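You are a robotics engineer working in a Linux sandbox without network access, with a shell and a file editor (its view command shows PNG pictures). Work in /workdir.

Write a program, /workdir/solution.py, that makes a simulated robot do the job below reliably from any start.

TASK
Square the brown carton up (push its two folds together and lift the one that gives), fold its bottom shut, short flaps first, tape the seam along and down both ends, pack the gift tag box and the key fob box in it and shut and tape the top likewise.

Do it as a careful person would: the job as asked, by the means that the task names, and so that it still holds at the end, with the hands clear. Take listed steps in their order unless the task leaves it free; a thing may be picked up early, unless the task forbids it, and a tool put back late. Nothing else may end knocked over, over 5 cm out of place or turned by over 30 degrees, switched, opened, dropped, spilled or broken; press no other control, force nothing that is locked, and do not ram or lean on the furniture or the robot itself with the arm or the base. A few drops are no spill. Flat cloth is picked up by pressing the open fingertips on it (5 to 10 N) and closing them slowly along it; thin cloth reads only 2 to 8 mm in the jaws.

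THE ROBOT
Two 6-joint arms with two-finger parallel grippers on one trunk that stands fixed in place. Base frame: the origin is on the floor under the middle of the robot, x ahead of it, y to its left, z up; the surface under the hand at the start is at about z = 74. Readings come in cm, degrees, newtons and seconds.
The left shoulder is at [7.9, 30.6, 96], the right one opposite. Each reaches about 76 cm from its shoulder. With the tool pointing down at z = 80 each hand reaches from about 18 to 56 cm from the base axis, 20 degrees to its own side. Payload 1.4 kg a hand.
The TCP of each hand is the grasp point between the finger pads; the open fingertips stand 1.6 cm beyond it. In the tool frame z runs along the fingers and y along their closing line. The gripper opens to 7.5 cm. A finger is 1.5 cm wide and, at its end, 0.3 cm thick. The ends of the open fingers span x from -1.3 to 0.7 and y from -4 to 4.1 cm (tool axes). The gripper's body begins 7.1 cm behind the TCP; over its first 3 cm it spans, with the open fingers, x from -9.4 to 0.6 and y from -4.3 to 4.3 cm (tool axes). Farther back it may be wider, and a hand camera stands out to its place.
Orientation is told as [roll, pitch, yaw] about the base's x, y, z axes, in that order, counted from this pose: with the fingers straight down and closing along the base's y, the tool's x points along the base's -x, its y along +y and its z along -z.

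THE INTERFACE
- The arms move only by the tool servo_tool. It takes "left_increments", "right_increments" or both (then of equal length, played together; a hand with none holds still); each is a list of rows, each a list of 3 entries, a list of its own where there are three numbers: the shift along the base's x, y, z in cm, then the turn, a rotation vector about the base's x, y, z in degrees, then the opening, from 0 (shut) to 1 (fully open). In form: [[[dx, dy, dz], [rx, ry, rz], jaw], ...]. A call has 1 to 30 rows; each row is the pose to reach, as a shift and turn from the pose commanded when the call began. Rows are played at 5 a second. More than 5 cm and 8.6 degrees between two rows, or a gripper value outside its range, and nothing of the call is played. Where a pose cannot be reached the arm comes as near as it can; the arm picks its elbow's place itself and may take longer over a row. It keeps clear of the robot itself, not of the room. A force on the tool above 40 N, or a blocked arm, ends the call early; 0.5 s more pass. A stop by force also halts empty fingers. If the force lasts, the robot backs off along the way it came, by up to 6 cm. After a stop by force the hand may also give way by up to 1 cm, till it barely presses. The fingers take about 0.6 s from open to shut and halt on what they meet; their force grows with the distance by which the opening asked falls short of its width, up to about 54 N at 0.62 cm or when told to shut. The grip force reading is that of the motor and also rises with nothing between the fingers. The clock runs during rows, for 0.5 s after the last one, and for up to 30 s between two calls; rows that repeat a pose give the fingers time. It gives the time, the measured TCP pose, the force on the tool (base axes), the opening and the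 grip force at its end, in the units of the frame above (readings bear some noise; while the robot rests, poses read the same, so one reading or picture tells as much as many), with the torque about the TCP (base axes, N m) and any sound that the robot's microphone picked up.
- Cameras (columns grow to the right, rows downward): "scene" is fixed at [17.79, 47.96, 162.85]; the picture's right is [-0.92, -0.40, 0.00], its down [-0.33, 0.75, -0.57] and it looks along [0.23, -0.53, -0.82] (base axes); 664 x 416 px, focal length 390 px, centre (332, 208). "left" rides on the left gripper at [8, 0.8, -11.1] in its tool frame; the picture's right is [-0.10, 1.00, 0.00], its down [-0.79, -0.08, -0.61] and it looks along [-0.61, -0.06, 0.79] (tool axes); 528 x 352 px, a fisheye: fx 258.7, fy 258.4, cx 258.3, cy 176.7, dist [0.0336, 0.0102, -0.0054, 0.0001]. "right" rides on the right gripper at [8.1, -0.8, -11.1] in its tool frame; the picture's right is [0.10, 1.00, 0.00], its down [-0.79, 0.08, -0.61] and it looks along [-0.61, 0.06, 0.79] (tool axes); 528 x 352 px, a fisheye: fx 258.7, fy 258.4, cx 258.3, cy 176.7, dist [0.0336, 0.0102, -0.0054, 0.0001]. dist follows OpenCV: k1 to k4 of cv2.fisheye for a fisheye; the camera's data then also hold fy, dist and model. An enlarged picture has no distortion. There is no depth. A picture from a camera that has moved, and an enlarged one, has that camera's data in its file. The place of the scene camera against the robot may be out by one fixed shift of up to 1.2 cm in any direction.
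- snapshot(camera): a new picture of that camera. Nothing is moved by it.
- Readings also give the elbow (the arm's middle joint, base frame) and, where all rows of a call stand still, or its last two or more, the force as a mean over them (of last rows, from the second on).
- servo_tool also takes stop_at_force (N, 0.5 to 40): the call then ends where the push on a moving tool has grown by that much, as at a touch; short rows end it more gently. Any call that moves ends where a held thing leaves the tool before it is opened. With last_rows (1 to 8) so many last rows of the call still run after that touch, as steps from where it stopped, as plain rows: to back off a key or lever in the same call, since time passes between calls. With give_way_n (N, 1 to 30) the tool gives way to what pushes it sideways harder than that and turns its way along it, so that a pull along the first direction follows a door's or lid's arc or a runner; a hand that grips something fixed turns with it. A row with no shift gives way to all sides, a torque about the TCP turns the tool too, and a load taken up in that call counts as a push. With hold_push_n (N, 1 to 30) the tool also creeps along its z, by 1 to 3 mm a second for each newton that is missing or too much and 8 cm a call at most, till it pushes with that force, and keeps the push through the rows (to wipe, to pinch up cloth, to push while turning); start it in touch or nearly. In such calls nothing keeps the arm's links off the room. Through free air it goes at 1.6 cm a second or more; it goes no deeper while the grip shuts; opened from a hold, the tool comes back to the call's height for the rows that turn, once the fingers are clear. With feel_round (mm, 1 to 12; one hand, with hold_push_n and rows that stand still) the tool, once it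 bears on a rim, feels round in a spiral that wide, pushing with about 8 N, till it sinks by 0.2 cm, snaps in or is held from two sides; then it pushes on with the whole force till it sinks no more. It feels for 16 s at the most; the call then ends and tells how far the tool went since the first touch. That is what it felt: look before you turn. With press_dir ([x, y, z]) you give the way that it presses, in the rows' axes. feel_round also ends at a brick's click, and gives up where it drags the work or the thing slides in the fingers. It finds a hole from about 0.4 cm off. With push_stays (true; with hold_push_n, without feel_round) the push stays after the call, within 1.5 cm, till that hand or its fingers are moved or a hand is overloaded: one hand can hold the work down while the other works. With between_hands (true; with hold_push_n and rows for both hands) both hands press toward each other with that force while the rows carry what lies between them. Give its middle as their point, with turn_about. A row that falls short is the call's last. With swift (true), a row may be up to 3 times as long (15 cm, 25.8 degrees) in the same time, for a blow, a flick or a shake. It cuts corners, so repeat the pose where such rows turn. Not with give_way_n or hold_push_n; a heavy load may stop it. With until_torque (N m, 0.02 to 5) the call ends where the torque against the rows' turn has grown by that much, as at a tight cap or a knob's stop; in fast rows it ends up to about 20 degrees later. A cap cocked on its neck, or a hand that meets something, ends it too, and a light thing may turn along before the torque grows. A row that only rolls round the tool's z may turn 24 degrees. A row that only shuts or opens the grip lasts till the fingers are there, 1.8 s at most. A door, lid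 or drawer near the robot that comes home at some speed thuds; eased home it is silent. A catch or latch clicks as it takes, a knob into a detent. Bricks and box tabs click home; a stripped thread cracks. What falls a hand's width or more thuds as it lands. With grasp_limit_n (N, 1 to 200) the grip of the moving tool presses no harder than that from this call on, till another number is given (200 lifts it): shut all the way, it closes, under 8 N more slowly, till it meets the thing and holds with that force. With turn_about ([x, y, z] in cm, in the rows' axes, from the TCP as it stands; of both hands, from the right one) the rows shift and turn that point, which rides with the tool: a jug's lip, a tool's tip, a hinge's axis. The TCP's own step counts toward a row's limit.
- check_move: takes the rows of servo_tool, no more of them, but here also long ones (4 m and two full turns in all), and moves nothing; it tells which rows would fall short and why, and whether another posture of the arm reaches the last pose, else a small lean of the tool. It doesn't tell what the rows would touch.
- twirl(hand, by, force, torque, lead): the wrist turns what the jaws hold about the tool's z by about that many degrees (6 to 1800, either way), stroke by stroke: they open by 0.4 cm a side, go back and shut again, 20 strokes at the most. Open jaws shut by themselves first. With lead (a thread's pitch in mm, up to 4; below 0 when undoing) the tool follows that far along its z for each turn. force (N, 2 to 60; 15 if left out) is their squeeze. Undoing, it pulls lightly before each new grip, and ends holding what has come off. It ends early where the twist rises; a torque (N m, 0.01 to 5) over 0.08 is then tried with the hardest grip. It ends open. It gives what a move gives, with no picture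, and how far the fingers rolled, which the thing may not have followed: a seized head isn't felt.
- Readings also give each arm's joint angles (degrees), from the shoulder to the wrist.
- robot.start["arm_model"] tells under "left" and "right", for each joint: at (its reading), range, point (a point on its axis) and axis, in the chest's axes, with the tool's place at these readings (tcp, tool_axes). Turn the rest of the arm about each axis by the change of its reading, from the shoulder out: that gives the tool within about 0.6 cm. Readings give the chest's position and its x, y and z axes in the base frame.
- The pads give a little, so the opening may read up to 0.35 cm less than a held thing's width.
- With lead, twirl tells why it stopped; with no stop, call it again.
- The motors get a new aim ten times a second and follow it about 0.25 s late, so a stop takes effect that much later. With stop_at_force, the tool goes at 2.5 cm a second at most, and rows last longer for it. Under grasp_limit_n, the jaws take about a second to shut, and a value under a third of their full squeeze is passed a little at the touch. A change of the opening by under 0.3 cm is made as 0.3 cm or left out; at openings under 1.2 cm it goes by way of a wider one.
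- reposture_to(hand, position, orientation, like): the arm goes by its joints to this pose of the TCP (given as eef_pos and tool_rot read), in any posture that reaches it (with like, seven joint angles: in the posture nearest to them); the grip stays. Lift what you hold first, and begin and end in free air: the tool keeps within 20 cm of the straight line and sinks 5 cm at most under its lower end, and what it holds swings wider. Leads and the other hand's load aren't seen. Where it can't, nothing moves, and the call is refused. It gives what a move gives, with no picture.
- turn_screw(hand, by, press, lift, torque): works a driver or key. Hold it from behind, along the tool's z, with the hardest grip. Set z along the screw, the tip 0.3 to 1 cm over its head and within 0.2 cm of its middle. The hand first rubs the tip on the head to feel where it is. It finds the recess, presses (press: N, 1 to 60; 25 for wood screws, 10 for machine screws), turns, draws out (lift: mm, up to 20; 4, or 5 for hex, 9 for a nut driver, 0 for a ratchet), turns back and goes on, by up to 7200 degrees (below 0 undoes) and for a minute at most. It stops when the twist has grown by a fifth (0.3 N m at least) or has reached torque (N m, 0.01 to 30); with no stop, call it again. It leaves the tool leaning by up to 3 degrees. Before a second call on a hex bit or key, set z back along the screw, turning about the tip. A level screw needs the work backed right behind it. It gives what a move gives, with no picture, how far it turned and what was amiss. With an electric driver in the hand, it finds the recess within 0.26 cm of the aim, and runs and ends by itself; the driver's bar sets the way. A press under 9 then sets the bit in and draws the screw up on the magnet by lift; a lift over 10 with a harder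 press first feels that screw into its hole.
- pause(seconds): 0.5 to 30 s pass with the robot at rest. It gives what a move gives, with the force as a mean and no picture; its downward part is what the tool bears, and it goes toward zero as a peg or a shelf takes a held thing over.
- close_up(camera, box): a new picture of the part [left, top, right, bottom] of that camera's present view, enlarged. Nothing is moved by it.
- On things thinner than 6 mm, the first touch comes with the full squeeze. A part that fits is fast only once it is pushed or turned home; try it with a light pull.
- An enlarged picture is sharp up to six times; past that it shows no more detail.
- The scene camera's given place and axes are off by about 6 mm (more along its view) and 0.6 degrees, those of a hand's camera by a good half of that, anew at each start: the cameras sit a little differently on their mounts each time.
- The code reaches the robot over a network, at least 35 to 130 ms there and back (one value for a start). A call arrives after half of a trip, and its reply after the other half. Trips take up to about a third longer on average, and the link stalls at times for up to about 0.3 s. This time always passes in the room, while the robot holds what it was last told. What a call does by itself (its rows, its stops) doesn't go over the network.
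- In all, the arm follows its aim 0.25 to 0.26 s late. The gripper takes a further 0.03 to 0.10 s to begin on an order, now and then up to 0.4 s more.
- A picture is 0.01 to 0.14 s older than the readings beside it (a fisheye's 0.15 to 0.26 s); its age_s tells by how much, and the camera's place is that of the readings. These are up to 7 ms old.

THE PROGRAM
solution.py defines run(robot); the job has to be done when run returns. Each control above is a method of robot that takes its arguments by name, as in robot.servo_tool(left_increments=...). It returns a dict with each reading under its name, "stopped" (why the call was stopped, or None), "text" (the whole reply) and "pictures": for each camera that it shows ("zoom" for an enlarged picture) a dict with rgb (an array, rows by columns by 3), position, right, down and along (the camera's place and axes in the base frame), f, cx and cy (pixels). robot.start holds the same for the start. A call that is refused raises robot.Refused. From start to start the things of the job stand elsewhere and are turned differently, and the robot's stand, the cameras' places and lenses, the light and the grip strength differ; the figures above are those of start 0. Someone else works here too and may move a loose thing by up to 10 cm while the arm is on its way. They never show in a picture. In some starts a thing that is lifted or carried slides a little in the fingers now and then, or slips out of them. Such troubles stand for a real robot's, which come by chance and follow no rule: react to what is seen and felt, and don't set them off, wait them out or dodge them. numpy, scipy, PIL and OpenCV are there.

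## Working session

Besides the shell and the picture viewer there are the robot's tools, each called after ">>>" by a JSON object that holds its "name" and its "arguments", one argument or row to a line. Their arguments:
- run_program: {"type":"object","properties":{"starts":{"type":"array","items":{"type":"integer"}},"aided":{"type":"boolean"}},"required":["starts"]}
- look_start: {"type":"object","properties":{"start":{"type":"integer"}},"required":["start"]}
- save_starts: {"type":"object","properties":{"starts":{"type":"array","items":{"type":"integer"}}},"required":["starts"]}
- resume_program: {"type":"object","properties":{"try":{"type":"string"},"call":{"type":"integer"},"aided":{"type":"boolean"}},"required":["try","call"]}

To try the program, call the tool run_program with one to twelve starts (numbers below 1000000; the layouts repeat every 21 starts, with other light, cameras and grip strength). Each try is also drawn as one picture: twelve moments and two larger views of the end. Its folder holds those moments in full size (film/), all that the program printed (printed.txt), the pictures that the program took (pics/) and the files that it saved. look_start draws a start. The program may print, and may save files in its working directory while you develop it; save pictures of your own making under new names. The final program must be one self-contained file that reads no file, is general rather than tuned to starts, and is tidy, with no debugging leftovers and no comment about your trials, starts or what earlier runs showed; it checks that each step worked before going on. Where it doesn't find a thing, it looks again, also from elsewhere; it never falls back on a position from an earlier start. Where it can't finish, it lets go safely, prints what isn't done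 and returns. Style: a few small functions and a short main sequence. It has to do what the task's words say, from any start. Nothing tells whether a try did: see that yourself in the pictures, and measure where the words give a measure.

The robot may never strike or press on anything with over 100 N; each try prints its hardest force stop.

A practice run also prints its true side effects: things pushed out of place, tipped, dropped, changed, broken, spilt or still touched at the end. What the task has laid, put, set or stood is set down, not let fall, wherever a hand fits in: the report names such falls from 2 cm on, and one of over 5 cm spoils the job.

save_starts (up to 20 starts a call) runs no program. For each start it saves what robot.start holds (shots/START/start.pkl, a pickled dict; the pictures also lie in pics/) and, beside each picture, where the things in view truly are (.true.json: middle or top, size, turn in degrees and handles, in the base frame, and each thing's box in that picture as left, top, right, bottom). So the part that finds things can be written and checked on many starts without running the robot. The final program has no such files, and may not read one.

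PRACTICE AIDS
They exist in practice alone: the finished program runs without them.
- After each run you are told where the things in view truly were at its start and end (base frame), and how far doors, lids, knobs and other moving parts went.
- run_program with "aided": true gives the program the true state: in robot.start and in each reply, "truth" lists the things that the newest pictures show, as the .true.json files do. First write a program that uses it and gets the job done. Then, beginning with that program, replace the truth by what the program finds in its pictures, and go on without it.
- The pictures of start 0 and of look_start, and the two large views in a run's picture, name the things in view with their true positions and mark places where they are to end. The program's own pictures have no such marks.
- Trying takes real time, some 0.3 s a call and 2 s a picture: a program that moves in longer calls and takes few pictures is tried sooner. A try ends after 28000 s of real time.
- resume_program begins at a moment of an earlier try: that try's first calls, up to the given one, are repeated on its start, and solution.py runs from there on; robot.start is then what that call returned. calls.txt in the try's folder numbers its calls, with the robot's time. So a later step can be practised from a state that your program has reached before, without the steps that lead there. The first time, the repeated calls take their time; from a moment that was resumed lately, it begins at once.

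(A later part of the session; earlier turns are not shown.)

```bash
cd /workdir; cat prog/a_model.py prog/b_rig.py
```

```text
"""Squares up a flat carton, shuts and tapes its bottom, packs two boxes in it, shuts and tapes its top.

Lengths are in cm, angles in degrees and forces in N, in the robot's base frame. Things are found by
fitting their outlines to the pictures of the two hand cameras. The joints are soft, so a push is
made by commanding the joint deflection that goes with it, and it is felt the same way.
"""
from collections import namedtuple
from contextlib import contextmanager, suppress
from functools import cached_property
from itertools import islice, product

import cv2
import numpy as np
from scipy.ndimage import binary_fill_holes, map_coordinates
from scipy.optimize import least_squares
from scipy.spatial.distance import cdist
from scipy.spatial.transform import Rotation

X, Y, Z = np.eye(3)
NONE = np.zeros(3)
DOWN = np.diag([-1.0, 1.0, -1.0])
TABLE = 74.0


class Failed(Exception):
    """A step didn't work out."""


def check(condition, trouble):
    if not condition:
        raise Failed(trouble)


# ---------------------------------------------------------------- geometry

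def vec(*values):
    return np.array(values, float)


def length(v):
    return np.linalg.norm(v, axis=-1)


def unit(v):
    return v / max(length(v), 1e-9)


def sin(degrees):
    return np.sin(np.radians(degrees))


def cos(degrees):
    return np.cos(np.radians(degrees))


def bearing(v):
    return np.degrees(np.arctan2(v[1], v[0]))


def wrap(angle, near=0.0, period=360):
    return near + (angle - near + period / 2) % period - period / 2


def rot(axis, degrees):
    """Rotation about a unit axis; an array of angles gives a stack of matrices."""
    a = np.asarray(degrees, float)[..., None, None]
    K = np.array([[0, -axis[2], axis[1]], [axis[2], 0, -axis[0]], [-axis[1], axis[0], 0]])
    return np.eye(3) + sin(a) * K + (1 - cos(a)) * (K @ K)


def to_rotvec(R):
    return Rotation.from_matrix(R).as_rotvec(degrees=True)


def from_rotvec(v):
    return Rotation.from_rotvec(v, degrees=True).as_matrix()


def aim(azimuth, tilt, roll=0.0):
    """Tool axes: tilted from straight down toward an azimuth, then rolled about the fingers."""
    return rot(Z, azimuth) @ rot(Y, -tilt) @ DOWN @ rot(Z, roll)


class Frame:
    """A level frame at a pose (x, y, azimuth) and a height over the table; U is at the azimuth, V left of it."""

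    def __init__(self, pose, height=0.0):
        self.origin, self.azimuth, self.axes = vec(*pose[:2], TABLE + height), pose[2], rot(Z, pose[2])
        self.U, self.V = self.axes.T[:2]

    def __call__(self, u, v, z):
        return self.origin + self.axes @ vec(u, v, z)

    def of(self, point):
        return (point - self.origin) @ self.axes


def between(start, end):
    """Poses along the straight way from one to the other."""
    return np.linspace(start, end, int(length((vec(*end) - start) / vec(3, 3, 10))) + 2)


def near(pose, goal, distance, angle):
    return length(pose[:2] - goal[:2]) < distance and abs(wrap(pose[2] - goal[2], period=180)) < angle


class Solid(namedtuple("Solid", "centre axes half round", defaults=[False])):
    """A cuboid, or a disc about its third axis."""
    CUBE = np.array(list(product((-1, 1), repeat=3)))
    DISC = np.array([(cos(a), sin(a), z) for a in range(0, 360, 20) for z in (-1, 1)])

    def moved(self, R, shift):
        return self._replace(centre=R @ self.centre + shift, axes=R @ self.axes)

    def corners(self):
        return self.centre + ((self.DISC if self.round else self.CUBE) * self.half) @ self.axes.T

    def surface(self):
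        grid = np.array(list(product(*(np.linspace(-1, 1, int(half / 2) + 2) for half in self.half))))
        return self.corners() if self.round else self.centre + (grid * self.half) @ self.axes.T

    def distance(self, points):
        local = np.abs((points - self.centre) @ self.axes)
        if self.round:
            local[..., :2] = np.hypot(local[..., :1], local[..., 1:2]) * vec(1, 0)
        out = local - self.half
        return length(np.maximum(out, 0)) + np.minimum(out.max(-1), 0)


def block(low, high):
    return Solid((vec(*low) + high) / 2, np.eye(3), (vec(*high) - low) / 2)


# ---------------------------------------------------------------- the arms' build

LIMITS = np.array([[-148, 148], [-88, 118], [34, 175], [-88, 88], [-88, 88], [-118, 118]])
STIFFNESS = np.radians(vec(80, 80, 80, 10, 10, 10)) * 100  # N cm per degree
FRICTION = vec(50, 60, 50, 8, 8, 6)  # N cm
UPPER_ARM, FOREARM, WRIST, HAND = vec(0, 0, 26.4), vec(24.5, 0, 6), vec(7.4, 0, 0), vec(4.4, 0, 16.63)
TIP = vec(-0.3, 0, 1.6)
OPENING = 7.5


def forward(base, q):
    """Tool position and axes, and the points and axes of the six joints, for one or many postures."""
    q = np.moveaxis(q, -1, 0)
    swivel = rot(Z, q[0])
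    upper, fore, wrist = (swivel @ rot(Y, a) for a in (q[1], q[1] + q[2] - 90, q[1] + q[2] + q[3] - 90))
    R = wrist @ rot(Z, -q[4]) @ rot(X, q[5]) @ rot(Y, 90)
    chain = base + np.cumsum([swivel @ NONE, swivel @ X * 2, upper @ UPPER_ARM, fore @ FOREARM, wrist @ WRIST,
                              R @ NONE], axis=0)
    axes = [swivel @ Z, upper @ Y, upper @ Y, upper @ Y, -wrist @ Z, R @ Z]
    return chain[5] + R @ HAND, R, chain, np.array(axes)


def inverse(base, p, R):
    """Joint angles for a tool pose; beyond the arm's length the elbow comes out stretched, past its limit."""
    wrist = p - R @ HAND - base
    swivel = bearing(wrist)
    R, wrist = rot(Z, -swivel) @ R, rot(Z, -swivel) @ wrist
    sideways = -np.degrees(np.arcsin(np.clip(R[1, 2], -1, 1)))
    pitch = np.degrees(np.arctan2(-R[2, 2], R[0, 2]))
    roll = bearing(((rot(Y, pitch) @ rot(Z, -sideways)).T @ R[:, 1])[1:])
    x, _, z = wrist - rot(Y, pitch) @ WRIST - 2 * X
    a, b, d = length(UPPER_ARM), length(FOREARM), np.hypot(x, z)
    at_shoulder, at_elbow = np.degrees(np.arccos(np.clip([(a * a + d * d - b * b) / (2 * a * d),
                                                          (a * a + b * b - d * d) / (2 * a * b)], -1, 1)))
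    lift, elbow = bearing((z, x)) - at_shoulder, 180 - at_elbow + bearing(FOREARM[::2])
    return vec(swivel, lift, elbow, wrap(pitch - lift - elbow + 90), sideways, roll)


def margin(q):
    return np.minimum(q - LIMITS[:, 0], LIMITS[:, 1] - q).min()


def levers(base, q, point):
    """Joint torques per newton at a point that moves with the hand."""
    _, _, chain, axes = forward(base, q)
    return np.cross(axes, point - chain)


def hand_parts(jaw):
    """Surface points of the two fingers, the body, the motor and the camera, in the tool frame."""
    profile = [(1.6, -0.7, .25), (0.4, -1.7, .4), (-0.8, -2.8, .6), (-2, -3.8, 1), (-3.4, -5, 1.6),
               (-4.7, -7, 2.2), (-5.6, -9.5, 2.6)]
    finger = np.array([(x, jaw * OPENING / 2 + y, z) for z, back, thick in profile
                       for x in np.linspace(back, .65, int(1.8 - back / 2.5) + 1) for y in (0, thick)])
    body = [(x, y, z) for x in np.linspace(-9.5, .6, 5) for y in (-4.3, 0, 4.3) for z in (-7, -9.4)]
    motor = [(-4.4 + 3.5 * cos(a), 3.5 * sin(a), z) for a in range(0, 360, 60) for z in (-12, -16, -20)]
    camera = list(product((6.9, 10.1), (-1.9, 1.9), (-10.9, -14.1))) + [(x, 0, -12) for x in (1, 3, 5)]
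    return [finger, finger * vec(1, -1, 1), np.array(body), np.array(motor), np.array(camera)]


# ---------------------------------------------------------------- the things

CARD = 0.35
HALF_LENGTH, HALF_WIDTH, HALF_HEIGHT, FLAP = 11.0, 7.5, 5.05, 7.6
STANCES = {"standing": np.eye(3), "lying": np.column_stack([X, Z, -Y]), "on end": rot(Y, 90)}
ROLLER = vec(23.55, -3.35, 2.9)  # from the table under the middle of the tape gun's handle
ROOM = [block((-50, -200, 0), (200, 200, TABLE)), block((-15, -43, 0), (15, 43, 89)),
        block((-9, -3.5, 0), (-2, 3.5, 170)), block((69, -90, 0), (200, 60, 78)),
        block((74, -60, 0), (200, 20, 104))]

Shape = namedtuple("Shape", "solids")


class Form(namedtuple("Form", "stance shear far near short below", defaults=[0, 0, 0, 0])):
    """The carton's shape: its corner angle, and how far its two long flaps, its short flaps and the flaps
    of its other end are folded in. Its length lies at its azimuth."""

    @cached_property
    def solids(self):
        slant = vec(cos(self.shear), sin(self.shear), 0)
        walls = [(-slant * HALF_WIDTH, X, HALF_LENGTH, HALF_HEIGHT, self.far),
                 (slant * HALF_WIDTH, -X, HALF_LENGTH, HALF_HEIGHT, self.near),
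                 (X * HALF_LENGTH, slant, HALF_WIDTH, HALF_HEIGHT - CARD, self.short),
                 (-X * HALF_LENGTH, -slant, HALF_WIDTH, HALF_HEIGHT - CARD, self.short)]
        cards = []
        for middle, along, width, height, above in walls:
            inward = vec(-along[1], along[0], 0)
            middle = middle - inward * CARD / 2
            cards.append(Solid(middle, np.column_stack([along, Z, inward]), vec(width, height, CARD / 2)))
            for up, fold in ((Z, above), (-Z, self.below)):
                out, face = up * cos(fold) + inward * sin(fold), inward * cos(fold) - up * sin(fold)
                cards.append(Solid(middle + up * height + out * FLAP / 2, np.column_stack([along, out, face]),
                                   vec(width - .3, FLAP / 2, CARD / 2)))
        cards = [card.moved(STANCES[self.stance], 0) for card in cards]
        lowest = min(card.centre[2] - np.abs(card.axes[2]) @ card.half for card in cards)
        cards = [card.moved(np.eye(3), -Z * lowest) for card in cards]
        if self == FLAT:  # only its upper layer shows, and the tips of the long flaps under it
            return cards[3:6] + cards[9:] + [card._replace(half=card.half - 2 * X) for card in cards[1:3]]
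        return cards


FLAT = Form("lying", 2)


class Thing:
    """Something on the table: its colour, its shape and where it is believed to be."""
    coloured = slice(None)

    def __init__(self, name, colour, form, pose):
        self.name, self.colour, self.form, self.pose = name, colour, form, vec(*pose)

    def solids(self, pose=None, form=None):
        frame = Frame(self.pose if pose is None else pose)
        return [solid.moved(frame.axes, frame.origin) for solid in (form or self.form).solids]

    def middle(self):
        return np.mean([solid.centre for solid in self.solids()[self.coloured]], axis=0)


class Box(Thing):
    """A small box, with its length at its azimuth. Grasps are tool poses in its own frame."""
    weight, squeeze, period, jaw, skews = 2.4, 28, 180, 1.0, (0, -14, 14)

    def __init__(self, name, colour, size, pose):
        self.width, self.height, self.balance = size[1], size[2], Z * size[2] / 2
        self.grasps = [(self.balance + Z * 1.5 - rot(Z, way) @ X * sin(tilt) * 2, aim(way, tilt))
                       for tilt in (30, 15, 45, 0, 60, -15, -30, -45) for way in (0, 180)]
        super().__init__(name, colour, Shape([Solid(self.balance, np.eye(3), vec(*size) / 2 - .1)]), pose)


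class Gun(Thing):
    """The tape gun as it lies, with its handle at its azimuth: handle, hub, roll, roller and side plate."""
    weight, squeeze, period, width, jaw, balance, coloured = 4.3, 200, 360, 2.2, .7, vec(11, 1.2, 2.9), slice(2)
    grasps, skews = [(vec(3, 0, 2.4), aim(0, tilt)) for tilt in (30, 20, 40, 10, 50)], (0,)

    def __init__(self, name, colour, pose):
        solids = [block((-6, -1, 1.2), (7, 1, 4.6)), Solid(vec(13.05, 2.5, 5.2), np.eye(3), vec(3.8, 3.8, .3), True),
                  Solid(vec(13.05, 2.5, 2.9), np.eye(3), vec(5.45, 5.45, 2.4), True),
                  Solid(ROLLER, np.eye(3), vec(1.2, 1.2, 2.9), True), block((7, -4, 0), (23.5, 1, .5))]
        super().__init__(name, colour, Shape(solids), pose)


# ---------------------------------------------------------------- moving

# A true tool pose; loads are the (point, force) pairs that act on the hand there.
Goal = namedtuple("Goal", "p R jaw loads", defaults=[None, ()])


def fingertip(tip, R, jaw=0.0, push=NONE):
    return Goal(tip - R @ TIP, R, jaw, [(tip, -push)])


class Arm:
    """One arm: its calibration, what it was last told and what it holds."""

    def __init__(self, rig, name, side):
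        self.rig, self.name, self.side = rig, name, side
        self.shoulder = vec(6, 30 * side, 96)
        self.home = Goal(vec(25, 22 * side, 111), aim(-45 * side, 40), 1.0)
        self.errors = np.zeros(15)  # joint zeros, tool shift, camera shift, camera turn
        self.order, self.give = self.read(), np.zeros(6)  # the commanded angles, and how far loads bend them
        self.jaw, self.held, self.grasp = 1.0, None, None
        middle = vec(35, 25 * side, 90)
        self.drift = np.radians(levers(self.shoulder, inverse(self.shoulder, middle, DOWN), middle))
        camera, (p, R, _, _) = rig.reading["pictures"][name], forward(self.shoulder, self.order)
        self.mount = R.T @ (camera["position"] - p), R.T @ camera_axes(camera)

    @property
    def other(self):
        return self.rig.arms[self.side > 0]

    def base(self, errors=None):
        """The true shoulder: whatever the joint zeros, the readings are nearly right in the middle of the range."""
        errors = self.errors if errors is None else errors
        return self.shoulder + errors[6:9] - errors[:6] @ self.drift

    def read(self):
        R = Rotation.from_euler("xyz", self.rig.reading[self.name + "_tool_rot"], degrees=True).as_matrix() @ DOWN
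        return inverse(self.shoulder, vec(*self.rig.reading[self.name + "_eef_pos"]), R)

    def joints(self):
        return self.read() + self.errors[:6]

    def pose(self):
        return forward(self.base(), self.joints())[:2]

    def tip(self):
        p, R = self.pose()
        return p + R @ TIP

    def gap(self):
        return self.rig.reading[self.name + "_finger_gap"]

    def push(self, point, loads=()):
        """The force that the hand puts out at a point, beyond bearing the known loads."""
        base, q = self.base(), self.joints()
        torque = (self.order - self.read()) * STIFFNESS + sum(levers(base, q, at) @ force for at, force in loads)
        return np.linalg.lstsq(levers(base, q, point) / FRICTION[:, None], torque / FRICTION, rcond=None)[0]

    def solve(self, goal):
        """The command for a goal, and how far the goal's loads bend the joints."""
        q = inverse(self.base(), goal.p, goal.R)
        give = sum((levers(self.base(), q, at) @ force for at, force in goal.loads), np.zeros(6)) / STIFFNESS
        return q - give - self.errors[:6], give

    def slack(self, goals):
        return min(margin(self.solve(goal)[0]) for goal in goals)

    def move(self, *goals, **pace):
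        self.rig.move({self: goals}, **pace)

    def grip(self, jaw, force=200):
        self.rig.play({self: [(self.order, jaw)]}, 1, 1, rest=4, grasp_limit_n=force)

    def spheres(self, postures, jaw):
        """Centres and radii of spheres over the hand, what it holds and the links, for many postures."""
        p, R, chain, _ = forward(self.base(), postures)
        load = [(solid.surface() - self.grasp[0]) @ self.grasp[1] for solid in self.held.form.solids] if self.held else []
        points = np.vstack(hand_parts(jaw) + load)
        links = [chain[i] + (chain[i + 1] - chain[i]) * t for i, n in ((1, 3), (2, 6), (3, 2))
                 for t in np.linspace(0, 1, n + 1)[1:]]
        centres = np.concatenate([p[:, None] + points @ R.transpose(0, 2, 1), np.stack(links, 1)], 1)
        return centres, np.r_[np.zeros(len(points)), np.full(len(links), 3.5)]

    def clearance(self, postures, jaw, skip=None):
        """For each posture, the least distance to the room, the things, the other arm and the shoulder."""
        centres, radii = self.spheres(postures, jaw)
        things = [thing for thing in self.rig.things if thing not in (skip, self.held, self.other.held)]
        gaps = np.min([s.distance(centres) for s in ROOM + [s for thing in things for s in thing.solids()]], axis=0)
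        points, sizes = self.other.spheres(self.other.joints()[None], self.other.jaw)
        apart = (cdist(centres.reshape(-1, 3), points[0]) - sizes).min(1).reshape(gaps.shape) - 2.5
        own = np.where(radii, np.inf, length(centres - self.shoulder) - 5.5)
        return (np.min([gaps, apart, own], axis=0) - radii).min(1)

    def room(self, goals, jaw, skip=None):
        return self.clearance(np.array([inverse(self.base(), goal.p, goal.R) for goal in goals]), jaw, skip)

    def route(self, corners, jaw):
        """Postures along a route in joint space, and by how much it keeps clear of everything."""
        legs = [np.linspace(a, b, int(np.abs(b - a).max() / 3) + 2)[1:] for a, b in zip(corners, corners[1:])]
        postures = np.vstack([corners[0], *legs])
        gaps = self.clearance(postures, jaw)
        gone = np.r_[0, np.cumsum(length(np.diff(forward(NONE, postures)[0], axis=0)))]
        need = np.minimum(2.5, np.minimum(gaps[0] + gone / 6, gaps[-1] + (gone[-1] - gone) / 6) - .4)
        return postures, (gaps - need).min()

    def detours(self, start, end):
        """Routes to try: straight, over the top, by way of home, then through random postures."""
        def raised(q, height):
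            p, R, _, _ = forward(NONE, q)
            return np.clip(inverse(NONE, p + Z * height, R), LIMITS[:, 0] + 8, LIMITS[:, 1] - 8)
        yield [start, end]
        for height in (5, 10, 16):
            yield [start, raised((start + end) / 2, height), end]
            yield [start, raised(start, height), raised(end, height), end]
        yield [start, raised(start, 5), inverse(self.shoulder, *self.home[:2]), raised(end, 5), end]
        chance = np.random.default_rng(0)
        for spread in np.linspace(6, 30, 150):
            yield [start, *(raised(q + chance.normal(0, spread, 6), 6) for q in (start, end)), end]

    def travel(self, goal):
        """Goes to a goal through free air, round whatever is in the way."""
        (order, give), zeros = self.solve(goal), self.errors[:6]
        check(margin(order) >= 0, f"the {self.name} arm can't reach {goal.p.round()}")
        jaw, best = self.jaw if goal.jaw is None else goal.jaw, (None, -np.inf)
        for corners in self.detours(self.order + self.give + zeros, order + give + zeros):
            best = max(best, self.route(corners, max(jaw, self.jaw)), key=lambda route: route[1])
            if best[1] >= 0:
                break
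        check(best[1] > -1, f"the {self.name} arm has no free way to {goal.p.round()}")
        postures = best[0] - np.linspace(self.give, give, len(best[0])) - zeros
        self.give = give
        self.rig.play({self: [(q, jaw) for q in spaced(postures)]}, step=4.8, turn=8.4)

    def look(self):
        self.rig.call("pause", seconds=.5)
        return View(self, self.rig.robot.snapshot(camera=self.name)["pictures"][self.name])


class Rig:
    """The two arms and what is known of the things around them."""

    def __init__(self, robot):
        self.robot, self.reading, self.heard = robot, robot.start, []
        self.carton = Thing("brown carton", "brown", FLAT, (48, -22, -85))
        self.tags = Box("gift tag box", "green", (12.5, 5.2, 7.5), (50, 10, 0))
        self.fobs = Box("key fob box", "red", (11, 5, 6), (50, 10, 0))
        self.gun = Gun("tape gun", "blue", (43, -53, 0))
        self.things = [self.carton, self.tags, self.fobs, self.gun]
        self.arms = self.left, self.right = Arm(self, "left", 1), Arm(self, "right", -1)

    def call(self, control, arms=(), **options):
        try:
            self.reading = getattr(self.robot, control)(**options)
        except self.robot.Refused as refusal:
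            self.reading = {**self.reading, "text": "", "stopped": str(refusal)}
        lines = self.reading["text"].splitlines()
        self.heard += [sound for line in lines if line.startswith("heard:") for sound in line[6:].strip().split(", ")]
        trouble = self.reading["stopped"] or next((line for line in lines if "out of reach" in line), None)
        for arm in arms if trouble else ():
            arm.order, arm.give = arm.read(), np.zeros(6)
        check(not trouble, trouble)

    def play(self, orders, step, turn, rest=0, **options):
        """Leads the arms together through lists of (joint command, jaw), on straight lines."""
        rows = {arm: [] for arm in orders}
        start = last = {arm: forward(arm.shoulder, arm.order)[:2] for arm in orders}
        for stage in zip(*orders.values()):
            ends = {arm: forward(arm.shoulder, q)[:2] for arm, (q, _) in zip(orders, stage)}
            legs = {arm: (p - last[arm][0], to_rotvec(R @ last[arm][1].T)) for arm, (p, R) in ends.items()}
            count = int(max(max(length(d) / step, length(w) / turn) for d, w in legs.values())) + 1
            for arm, (_, jaw) in zip(orders, stage):
                arm.jaw = arm.jaw if jaw is None else jaw
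                (p, R), (d, w) = last[arm], legs[arm]
                rows[arm] += [(p + d * t, from_rotvec(w * t) @ R, float(arm.jaw)) for t in np.arange(1, count + 1) / count]
            last = ends
        rows = {arm: way + way[-1:] * rest for arm, way in rows.items()}
        while any(rows.values()):
            count = min(min(30, within_half_turn(start[arm][1], way)) for arm, way in rows.items())
            for arm, way in rows.items():
                (p0, R0), rows[arm], start[arm] = start[arm], way[count:], way[count - 1][:2]
                options[arm.name + "_increments"] = [[(p - p0).tolist(), to_rotvec(R @ R0.T).tolist(), jaw]
                                                     for p, R, jaw in way[:count]]
                arm.order = inverse(arm.shoulder, *start[arm])
            self.call("servo_tool", orders, **options)

    def move(self, ways, step=1.0, turn=6.0, rest=0):
        """Moves one arm, or both together, through lists of goals."""
        for arm, goals in ways.items():
            check(arm.slack(goals) >= 0, f"the {arm.name} arm can't reach all of the way to {goals[-1].p.round()}")
        for arm, goals in ways.items():
            arm.give = arm.solve(goals[-1])[1]
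        self.play({arm: [(arm.solve(goal)[0], goal.jaw) for goal in goals] for arm, goals in ways.items()},
                  step, turn, rest)

    def travel(self, goals):
        """Takes the arms to their goals one after the other; one that is in the way makes room."""
        arms = sorted(goals, key=lambda arm: -arm.room([goals[arm]], 1.0)[0])
        if arms[0].room([goals[arms[0]]], 1.0)[0] < 1.5:
            arms[0].other.travel(arms[0].other.home)
        for arm in arms:
            arm.travel(goals[arm])

    def both(self, goal, *stages, **pace):
        """Moves both arms through goal(arm, *stage) for each stage."""
        self.move({arm: [goal(arm, *stage) for stage in stages] for arm in self.arms}, **pace)


def within_half_turn(R0, rows):
    return next((i for i, row in enumerate(rows) if np.trace(row[1] @ R0.T) < -.9), len(rows))


def spaced(postures):
    """The same route with one posture for each row that the servo plays."""
    p, R, _, _ = forward(NONE, postures)
    turns = length(to_rotvec(R[1:] @ R[:-1].transpose(0, 2, 1)))
    rows = np.r_[0, np.cumsum(np.maximum(length(np.diff(p, axis=0)) / 3.5, turns / 7.5) + 1e-6)]
    marks = np.linspace(0, rows[-1], int(rows[-1]) + 2)[1:]
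    return np.column_stack([np.interp(marks, rows, q) for q in postures.T])
```

```bash
cd /workdir; cat prog/c_see.py prog/d_handle.py
```

```text
# ---------------------------------------------------------------- seeing

LENS, PICTURE = np.array([[260, 0, 400], [0, 260, 260], [0, 0, 1.0]]), (800, 360)
CAMERA, SIGHT = vec(8, 0, -11.1), vec(-sin(16), 0, cos(16))  # in the tool frame; the sight line clears the fingers

Colour = namedtuple("Colour", "hue span depth tint")
COLOURS = {"brown": Colour(31, 10, .25, X - Z), "green": Colour(145, 35, .22, Y - X),
           "red": Colour(1, 14, .45, X - Y), "blue": Colour(215, 12, .38, Z - X)}
ERROR_SIZES = np.repeat([.7, 2.5, .3, .25, .4], 3)
Edges = namedtuple("Edges", "view weights pixels normals sought")
Fit = namedtuple("Fit", "count share pose form")


def camera_axes(picture):
    return from_rotvec(to_rotvec(np.column_stack([picture[axis] for axis in ("right", "down", "along")])))


def sample(image, pixels, order=1):
    return map_coordinates(image, [pixels[..., 1], pixels[..., 0]], order=order)


def cover(outlines):
    mask = np.zeros(PICTURE[::-1], np.uint8)
    for pixels in outlines:
        cv2.fillConvexPoly(mask, cv2.convexHull(np.int32(pixels * 8)), 1, shift=3)
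    return mask


def white_balanced(rgb, free):
    plain, cast = np.log(rgb[(free > 0) & (rgb.max(2) < 250) & (rgb.min(2) > 50)][::9]), np.zeros(3)
    for spread in (.5, .25, .15):
        grey = plain[np.ptp(plain - cast, axis=1) < spread]
        cast = grey.mean(0) if len(grey) > 200 else cast
    return np.float32(rgb * np.exp(cast.mean() - cast))


class View:
    """A hand camera's picture with the lens's bending taken out and the robot's own parts blanked."""

    def __init__(self, arm, picture):
        self.arm, self.q = arm, arm.read()
        lens = np.array([[picture["f"], 0, picture["cx"] - .5], [0, picture["fy"], picture["cy"] - .5], [0, 0, 1]])
        maps = cv2.fisheye.initUndistortRectifyMap(lens, vec(*picture["dist"]), np.eye(3), LENS, PICTURE, cv2.CV_32F)
        rgb = cv2.remap(cv2.GaussianBlur(np.float32(picture["rgb"]), (0, 0), .6), *maps, cv2.INTER_LINEAR)
        (p, R), (centres, radii) = arm.pose(), arm.other.spheres(arm.other.joints()[None], arm.other.jaw)
        parts = [p + part @ R.T for part in hand_parts(arm.gap() / OPENING)[:2]]
        parts += [centre + Solid.CUBE * (radius + 1.5) for centre, radius in zip(centres[0], radii)]
        blank = cover(self.project(part) for part in parts if self.local(part)[:, 2].min() > 1) | (rgb.max(2) < 4)
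        self.free = 1 - cv2.dilate(blank, np.ones((11, 11)))
        self.rgb = white_balanced(rgb, self.free)
        hue, depth, _ = cv2.split(cv2.cvtColor(self.rgb, cv2.COLOR_RGB2HSV))
        self.tint, self.evidence = {}, {}  # evidence: 1 for the colour or a label within it, -1 for not, 0 if blank
        for name, colour in COLOURS.items():
            mask = (np.abs(wrap(hue - colour.hue)) < colour.span) & (depth > colour.depth)
            self.evidence[name] = np.int8(2 * (mask if name == "brown" else binary_fill_holes(mask)) - 1) * (self.free > 0)
            self.tint[name] = self.rgb @ np.float32(colour.tint)

    def local(self, points, errors=None):
        errors = self.arm.errors if errors is None else errors
        (p, R, _, _), (place, axes) = forward(self.arm.base(errors), self.q + errors[:6]), self.arm.mount
        return (points - p - R @ (place + errors[9:12])) @ (R @ from_rotvec(errors[12:]) @ axes)

    def project(self, points, errors=None):
        seen = self.local(points, errors) @ LENS.T
        return seen[..., :2] / np.maximum(seen[..., 2:], 1)


def shown(thing, pose=None, form=None):
    return thing.solids(pose, form)[thing.coloured]


def corners_of(solids):
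    return np.vstack([solid.corners() for solid in solids])


def outline(view, solids):
    """Points along the silhouette, as weights of the corners, with their pixels and outward normals."""
    corners = corners_of(solids)
    pixels, picks, local = view.project(corners), np.eye(len(corners)), view.local(corners)
    hulls, weights, normals, first = [], [], [], 0
    for solid in solids:
        own = first + np.arange(len(solid.corners()))
        first += len(own)
        if solid.half[2] < CARD:  # a card's cut edges are dark: only its nearer face shows its colour
            own = min(own[::2], own[1::2], key=lambda face: length(local[face].mean(0)))
        hulls.append(own[cv2.convexHull(np.float32(pixels[own]), returnPoints=False)[:, 0]])
        for a, b in zip(hulls[-1], np.roll(hulls[-1], -1)):
            count = min(int(length(pixels[b] - pixels[a]) / 5 + .5), 30)
            shares = (np.arange(count)[:, None] + .5) / max(count, 1)
            weights.append(picks[a] * (1 - shares) + picks[b] * shares)
            normals.append(np.tile(unit(pixels[b] - pixels[a])[::-1] * vec(1, -1), (count, 1)))
    weights, normals = np.vstack(weights), np.vstack(normals)
    body, pixels = cover(pixels[hull] for hull in hulls), view.project(weights @ corners)
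    outside = np.max([sample(body, pixels + normals * reach, 0) for reach in (3, 7)], axis=0)
    seen = sample(view.free, pixels, 0) * sample(body, pixels - 3 * normals, 0) > outside
    return weights[seen], pixels[seen], normals[seen]


def match(view, colour, solids, window):
    """Where the picture has the colour's edge, within a window across the silhouette."""
    weights, pixels, normals = outline(view, solids)
    steps = np.arange(-window - 3, window + 3.1, .5)

    def across(image, shift, order=1):
        return sample(image, pixels[:, None] + normals[:, None] * (steps + shift)[:, None], order)
    tint = view.tint[colour]
    drop = across(tint, -1.5) - across(tint, 1.5)
    likely = drop * (across(tint, 3) < .6 * across(tint, -3)) * (across(view.evidence[colour], -3, 0) > 0)
    likely *= across(view.free, 3, 0) * (np.abs(steps) <= window)
    peak = likely.max(1, keepdims=True)
    crest = np.maximum(drop - .6 * peak, 1e-9) * (np.abs(steps - steps[likely.argmax(1), None]) < 3)
    pixels, found = pixels + normals * (crest @ steps / crest.sum(1))[:, None], peak[:, 0] > 4
    return Edges(view, weights[found], pixels[found], normals[found], len(pixels))


def misfit(edges, corners, errors=None):
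    return ((edges.view.project(edges.weights @ corners, errors) - edges.pixels) * edges.normals).sum(1)


def overlap(thing, views, pose=None, form=None):
    """How many pixels within the thing's silhouette have its colour, less those that haven't."""
    solids = shown(thing, pose, form)
    return sum((view.evidence[thing.colour] * cover(view.project(s.corners()) for s in solids)).sum() for view in views)


def rough_poses(thing, form, views, spans):
    """The likeliest poses on a grid about the believed one: those where most of the thing has its colour."""
    solids = shown(thing, NONE, form)
    inner = np.vstack([s.centre + (s.corners() - s.centre) * share for s in solids for share in (.8, .4)])
    inner = inner[np.random.default_rng(0).permutation(len(inner))[:64]]
    grid = [np.arange(-(span // step), span // step + 1) * step for span, step in zip(spans, (1.2, 1.2, 7))]
    offsets = np.array(list(product(*grid)))
    poses = thing.pose + offsets
    points = inner @ rot(Z, -poses[:, 2]) + (poses * vec(1, 1, 0))[:, None]
    score = sum(sample(view.evidence[thing.colour], view.project(points), 0).sum(1) for view in views)
    score = score - length(offsets / spans)
    for _ in range(4):
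        best = poses[score.argmax()]
        yield best
        score[length((poses - best) / vec(4, 4, 25)) < 1] = -np.inf


def refine(thing, form, views, start):
    """Fits the pose to the edges in the pictures."""
    def residuals(pose):
        corners = corners_of(shown(thing, pose, form))
        return np.concatenate([misfit(e, corners) for e in edges] + [(pose - start) / sizes])
    pose, sizes = start, vec(3, 3, 10)
    for window in (16, 8, 4, 3):
        edges = [match(view, thing.colour, shown(thing, pose, form), window) for view in views]
        pose = least_squares(residuals, pose, loss="cauchy", f_scale=window / 4, x_scale=sizes, max_nfev=6).x
    count = (np.abs(residuals(pose)[:-3]) < 2.5).sum()
    return Fit(count, count / max(sum(e.sought for e in edges), 1), pose, form)


def best_fit(thing, form, views, spans):
    fits = []
    for pose in rough_poses(thing, form, views, spans):
        fits.append(refine(thing, form, views, pose))
        if fits[-1].share > .7:
            break
    return max(fits, key=lambda fit: fit.count * fit.share)


def recognise(thing, views, forms=(), spans=(11, 11, 35)):
    """Updates the thing's pose, and which of the forms it has, and tells whether the pictures show it."""
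    fits = [best_fit(thing, form, views, spans) for form in forms or [thing.form]]
    fit = max(fits, key=lambda fit: overlap(thing, views, fit.pose, fit.form))
    found = fit.count >= 15 and fit.share >= .5
    if found:
        thing.pose, thing.form = fit.pose, fit.form
    return found


def viewpoints(arm, thing):
    """Free postures from which the hand's camera has the thing above the fingers."""
    target, goals = thing.middle(), []
    distances = (38, 46) if target[2] > TABLE + 6 else (27, 35, 45)
    for azimuth, steep, distance, roll in product(range(-120, 121, 15), (10, 25, 40, 55), distances, (-30, 0, 30)):
        R = aim(azimuth, steep - 16, roll)
        goals.append(Goal(target - R @ (SIGHT * distance + CAMERA), R, 1.0))
    options = [(inverse(arm.base(), goal.p, goal.R), goal) for goal in goals]
    options = [(q, goal) for q, goal in options if margin(q) > 8 and q[2] > 55]
    free = arm.clearance(np.array([q for q, _ in options]), 1.0) > 4.5 if options else []
    return [option for option, ok in zip(options, free) if ok]


def survey(arm, thing):
    """Pictures of the thing: from the nearest place, then from postures that differ as much as they can."""
    taken = []
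    while options := viewpoints(arm, thing):
        q, goal = (max(options, key=lambda option: length(option[0] - taken).min()) if taken else
                   min(options, key=lambda option: length(option[0] - arm.joints())))
        taken.append(q)
        arm.travel(goal)
        yield arm.look()


def find(thing, arms, forms=(), spans=(11, 11, 35)):
    """Looks for the thing about its believed place, then more widely and from elsewhere."""
    surveys, views = [survey(arm, thing) for arm in arms], []
    for wider in (1, 1.4, 1.8):
        views = views[-len(arms):] + [view for pictures in surveys for view in islice(pictures, 1)]
        if views and recognise(thing, views, forms, vec(*spans) * wider):
            return views
    raise Failed(f"the {thing.name} isn't to be seen")


def confirm(thing, arms):
    """Looks from where the hands are, just before they touch the thing: it may have been moved."""
    pose, views = thing.pose, [arm.look() for arm in arms]
    check(recognise(thing, views) and near(thing.pose, pose, 1.8, 8), f"the {thing.name} has been moved")


def calibrate(rig, count):
    """Fits the errors of both arms and their cameras, and the flat carton's pose, to many pictures of it."""
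    def residuals(x):
        corners, errors = corners_of(shown(carton, x[:3])), dict(zip(rig.arms, x[3:].reshape(2, -1)))
        return np.concatenate([misfit(e, corners, errors[e.view.arm]) * .4 for e in edges] + [x[3:] / sizes[3:]])
    carton, views, sizes = rig.carton, [], np.r_[1, 1, 2, ERROR_SIZES, ERROR_SIZES]
    for arm in rig.arms:
        arm.other.travel(arm.other.home)
        views += [arm.other.look(), *islice(survey(arm, carton), count)]
    poses = [next(rough_poses(carton, FLAT, [view], (11, 11, 21))) for view in views]
    for window in (20, 16, 8, 4, 3):
        edges = [match(view, carton.colour, shown(carton, pose), window) for view, pose in zip(views, poses)]
        x = least_squares(residuals, np.r_[carton.pose, rig.left.errors, rig.right.errors], loss="soft_l1",
                          f_scale=window / 10, x_scale=sizes, max_nfev=8).x
        carton.pose, (rig.left.errors, rig.right.errors) = x[:3], x[3:].reshape(2, -1)
        poses = [carton.pose] * len(views)
    return (np.abs(residuals(x)[:-30]) < .6).sum() / max(sum(e.sought for e in edges), 1)


# ---------------------------------------------------------------- handling things

def tries(what, done, count=4):
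    """Counts attempts until the thing is done."""
    for attempt in range(count):
        if done():
            return
        yield attempt
    check(done(), f"it didn't work to {what}")


@contextmanager
def careful(rig):
    """Whatever goes wrong within, the hands end free, so that they can look and try again."""
    try:
        yield
    except Failed as trouble:
        print("Trouble:", trouble)
        let_go(rig)


def let_go(rig):
    """Takes the force off, lays back what is still held and draws the hands away."""
    for arm in rig.arms[::-1]:
        if arm.held and abs(arm.gap() - arm.held.width) > .8:
            arm.held = None
        with suppress(Failed):
            if arm.held:
                arm.travel(holding(arm.held, arm.grasp, Frame(arm.held.pose, 3)))
                put_down(arm, arm.held.pose)
            else:
                back_off(arm)


def back_off(arm, distance=5):
    p, R = arm.pose()
    jaw = max(arm.jaw, min(1, (arm.gap() + 1.5) / OPENING))
    ways = [[Goal(p, R, jaw), Goal(p + way * distance, R, jaw)] for way in (-R @ Z, unit(Z - R @ Z), Z, NONE)]
    arm.move(*max(ways, key=lambda goals: min(arm.slack(goals), 1) + min(arm.room(goals, jaw)[1], 1)), step=1.5)


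def grasping(grasp, frame, jaw=None):
    return Goal(frame(*grasp[0]), frame.axes @ grasp[1], jaw)


def holding(thing, grasp, frame, *loads):
    return grasping(grasp, frame)._replace(loads=[(frame(*thing.balance), -Z * thing.weight), *loads])


def take(arm, thing, grasp, skew=0):
    """Grips the thing; fingers that come down askew turn it by that much."""
    arm.travel(grasping(grasp, Frame(thing.pose + Z * skew, 8), 1.0))
    confirm(thing, [arm])
    thing.pose = thing.pose + Z * skew
    arm.move(*(grasping(grasp, Frame(thing.pose, lift), thing.jaw) for lift in (7, 0)))
    arm.grip(0, thing.squeeze)
    check(abs(arm.gap() - thing.width) < .6, f"the {thing.name} isn't in the fingers")
    arm.held, arm.grasp = thing, grasp


def put_down(arm, pose):
    thing, grasp = arm.held, arm.grasp
    arm.move(holding(thing, grasp, Frame(pose, .5)), holding(thing, grasp, Frame(pose)), grasping(grasp, Frame(pose)),
             step=.6)
    arm.held, thing.pose = None, vec(*pose)
    arm.grip(thing.jaw)
    arm.move(grasping(grasp, Frame(pose, 8)), step=2)


def carry(arm, end):
    """Carries the held thing just over the table, round other things, or else over them."""
    start = arm.held.pose
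    vias = sorted(product(range(38, 62, 4), range(-58, 33, 5), (start[2], end[2])),
                  key=lambda via: length(via[:2] - start[:2]) + length(via[:2] - end[:2]))
    for lift, *corners in [(1.8, start, end), *((1.8, start, via, end) for via in vias[:50]), (10, start, end)]:
        goals = [holding(arm.held, arm.grasp, Frame(pose, lift))
                 for leg in zip(corners, corners[1:]) for pose in between(*leg)]
        room = arm.room(goals, arm.held.width / OPENING)
        if room.min() > min(room[0], room[-1], 1.2) - .3 and arm.slack(goals) > 0:
            return arm.move(*goals, step=1.5)
    raise Failed(f"there is no way for the {arm.held.name}")


def plan_shift(rig, thing, arms, places):
    """The first free place that an arm can take the thing to, with that arm, its best grasp and skew."""
    def ease(option):
        arm, grasp, skew, end = option
        goals = [grasping(grasp, Frame(pose, lift)) for pose in (thing.pose + Z * skew, end) for lift in (0, 4, 8)]
        slack = arm.slack(goals) / 15
        return slack if slack < .1 else min(slack, arm.room(goals, thing.jaw, thing).min() / .7, 1 - abs(skew) / 30)
    others = [solid for other in rig.things if other is not thing for solid in other.solids()]
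    for place in places:
        points = np.vstack([solid.surface() for solid in thing.solids(place)])
        ends = [vec(*place) + Z * turn for turn in range(-720, 721, thing.period)
                if abs(place[2] + turn - thing.pose[2]) <= 180]
        if min(solid.distance(points).min() for solid in others) > .8:
            best = max(product(arms, thing.grasps, thing.skews, ends), key=ease)
            if ease(best) > .2:
                return best
    raise Failed(f"no hand can move the {thing.name}")


def relocate(rig, thing, arms, places, stopovers=(), tolerance=2.0):
    """Moves a box or the gun to one of the places, if need be by way of a stopover."""
    for _ in tries(f"move the {thing.name}", lambda: any(near(thing.pose, p, tolerance, 10) for p in places), 5):
        rig.travel({arm: arm.home for arm in rig.arms})
        arm, grasp, skew, end = plan_shift(rig, thing, arms, [*places, *stopovers])
        with careful(rig):
            take(arm, thing, grasp, skew)
            carry(arm, end)
            put_down(arm, end)
            if recognise(thing, [arm.look()]):
                continue
        find(thing, [arm], spans=(16, 16, 60))
```

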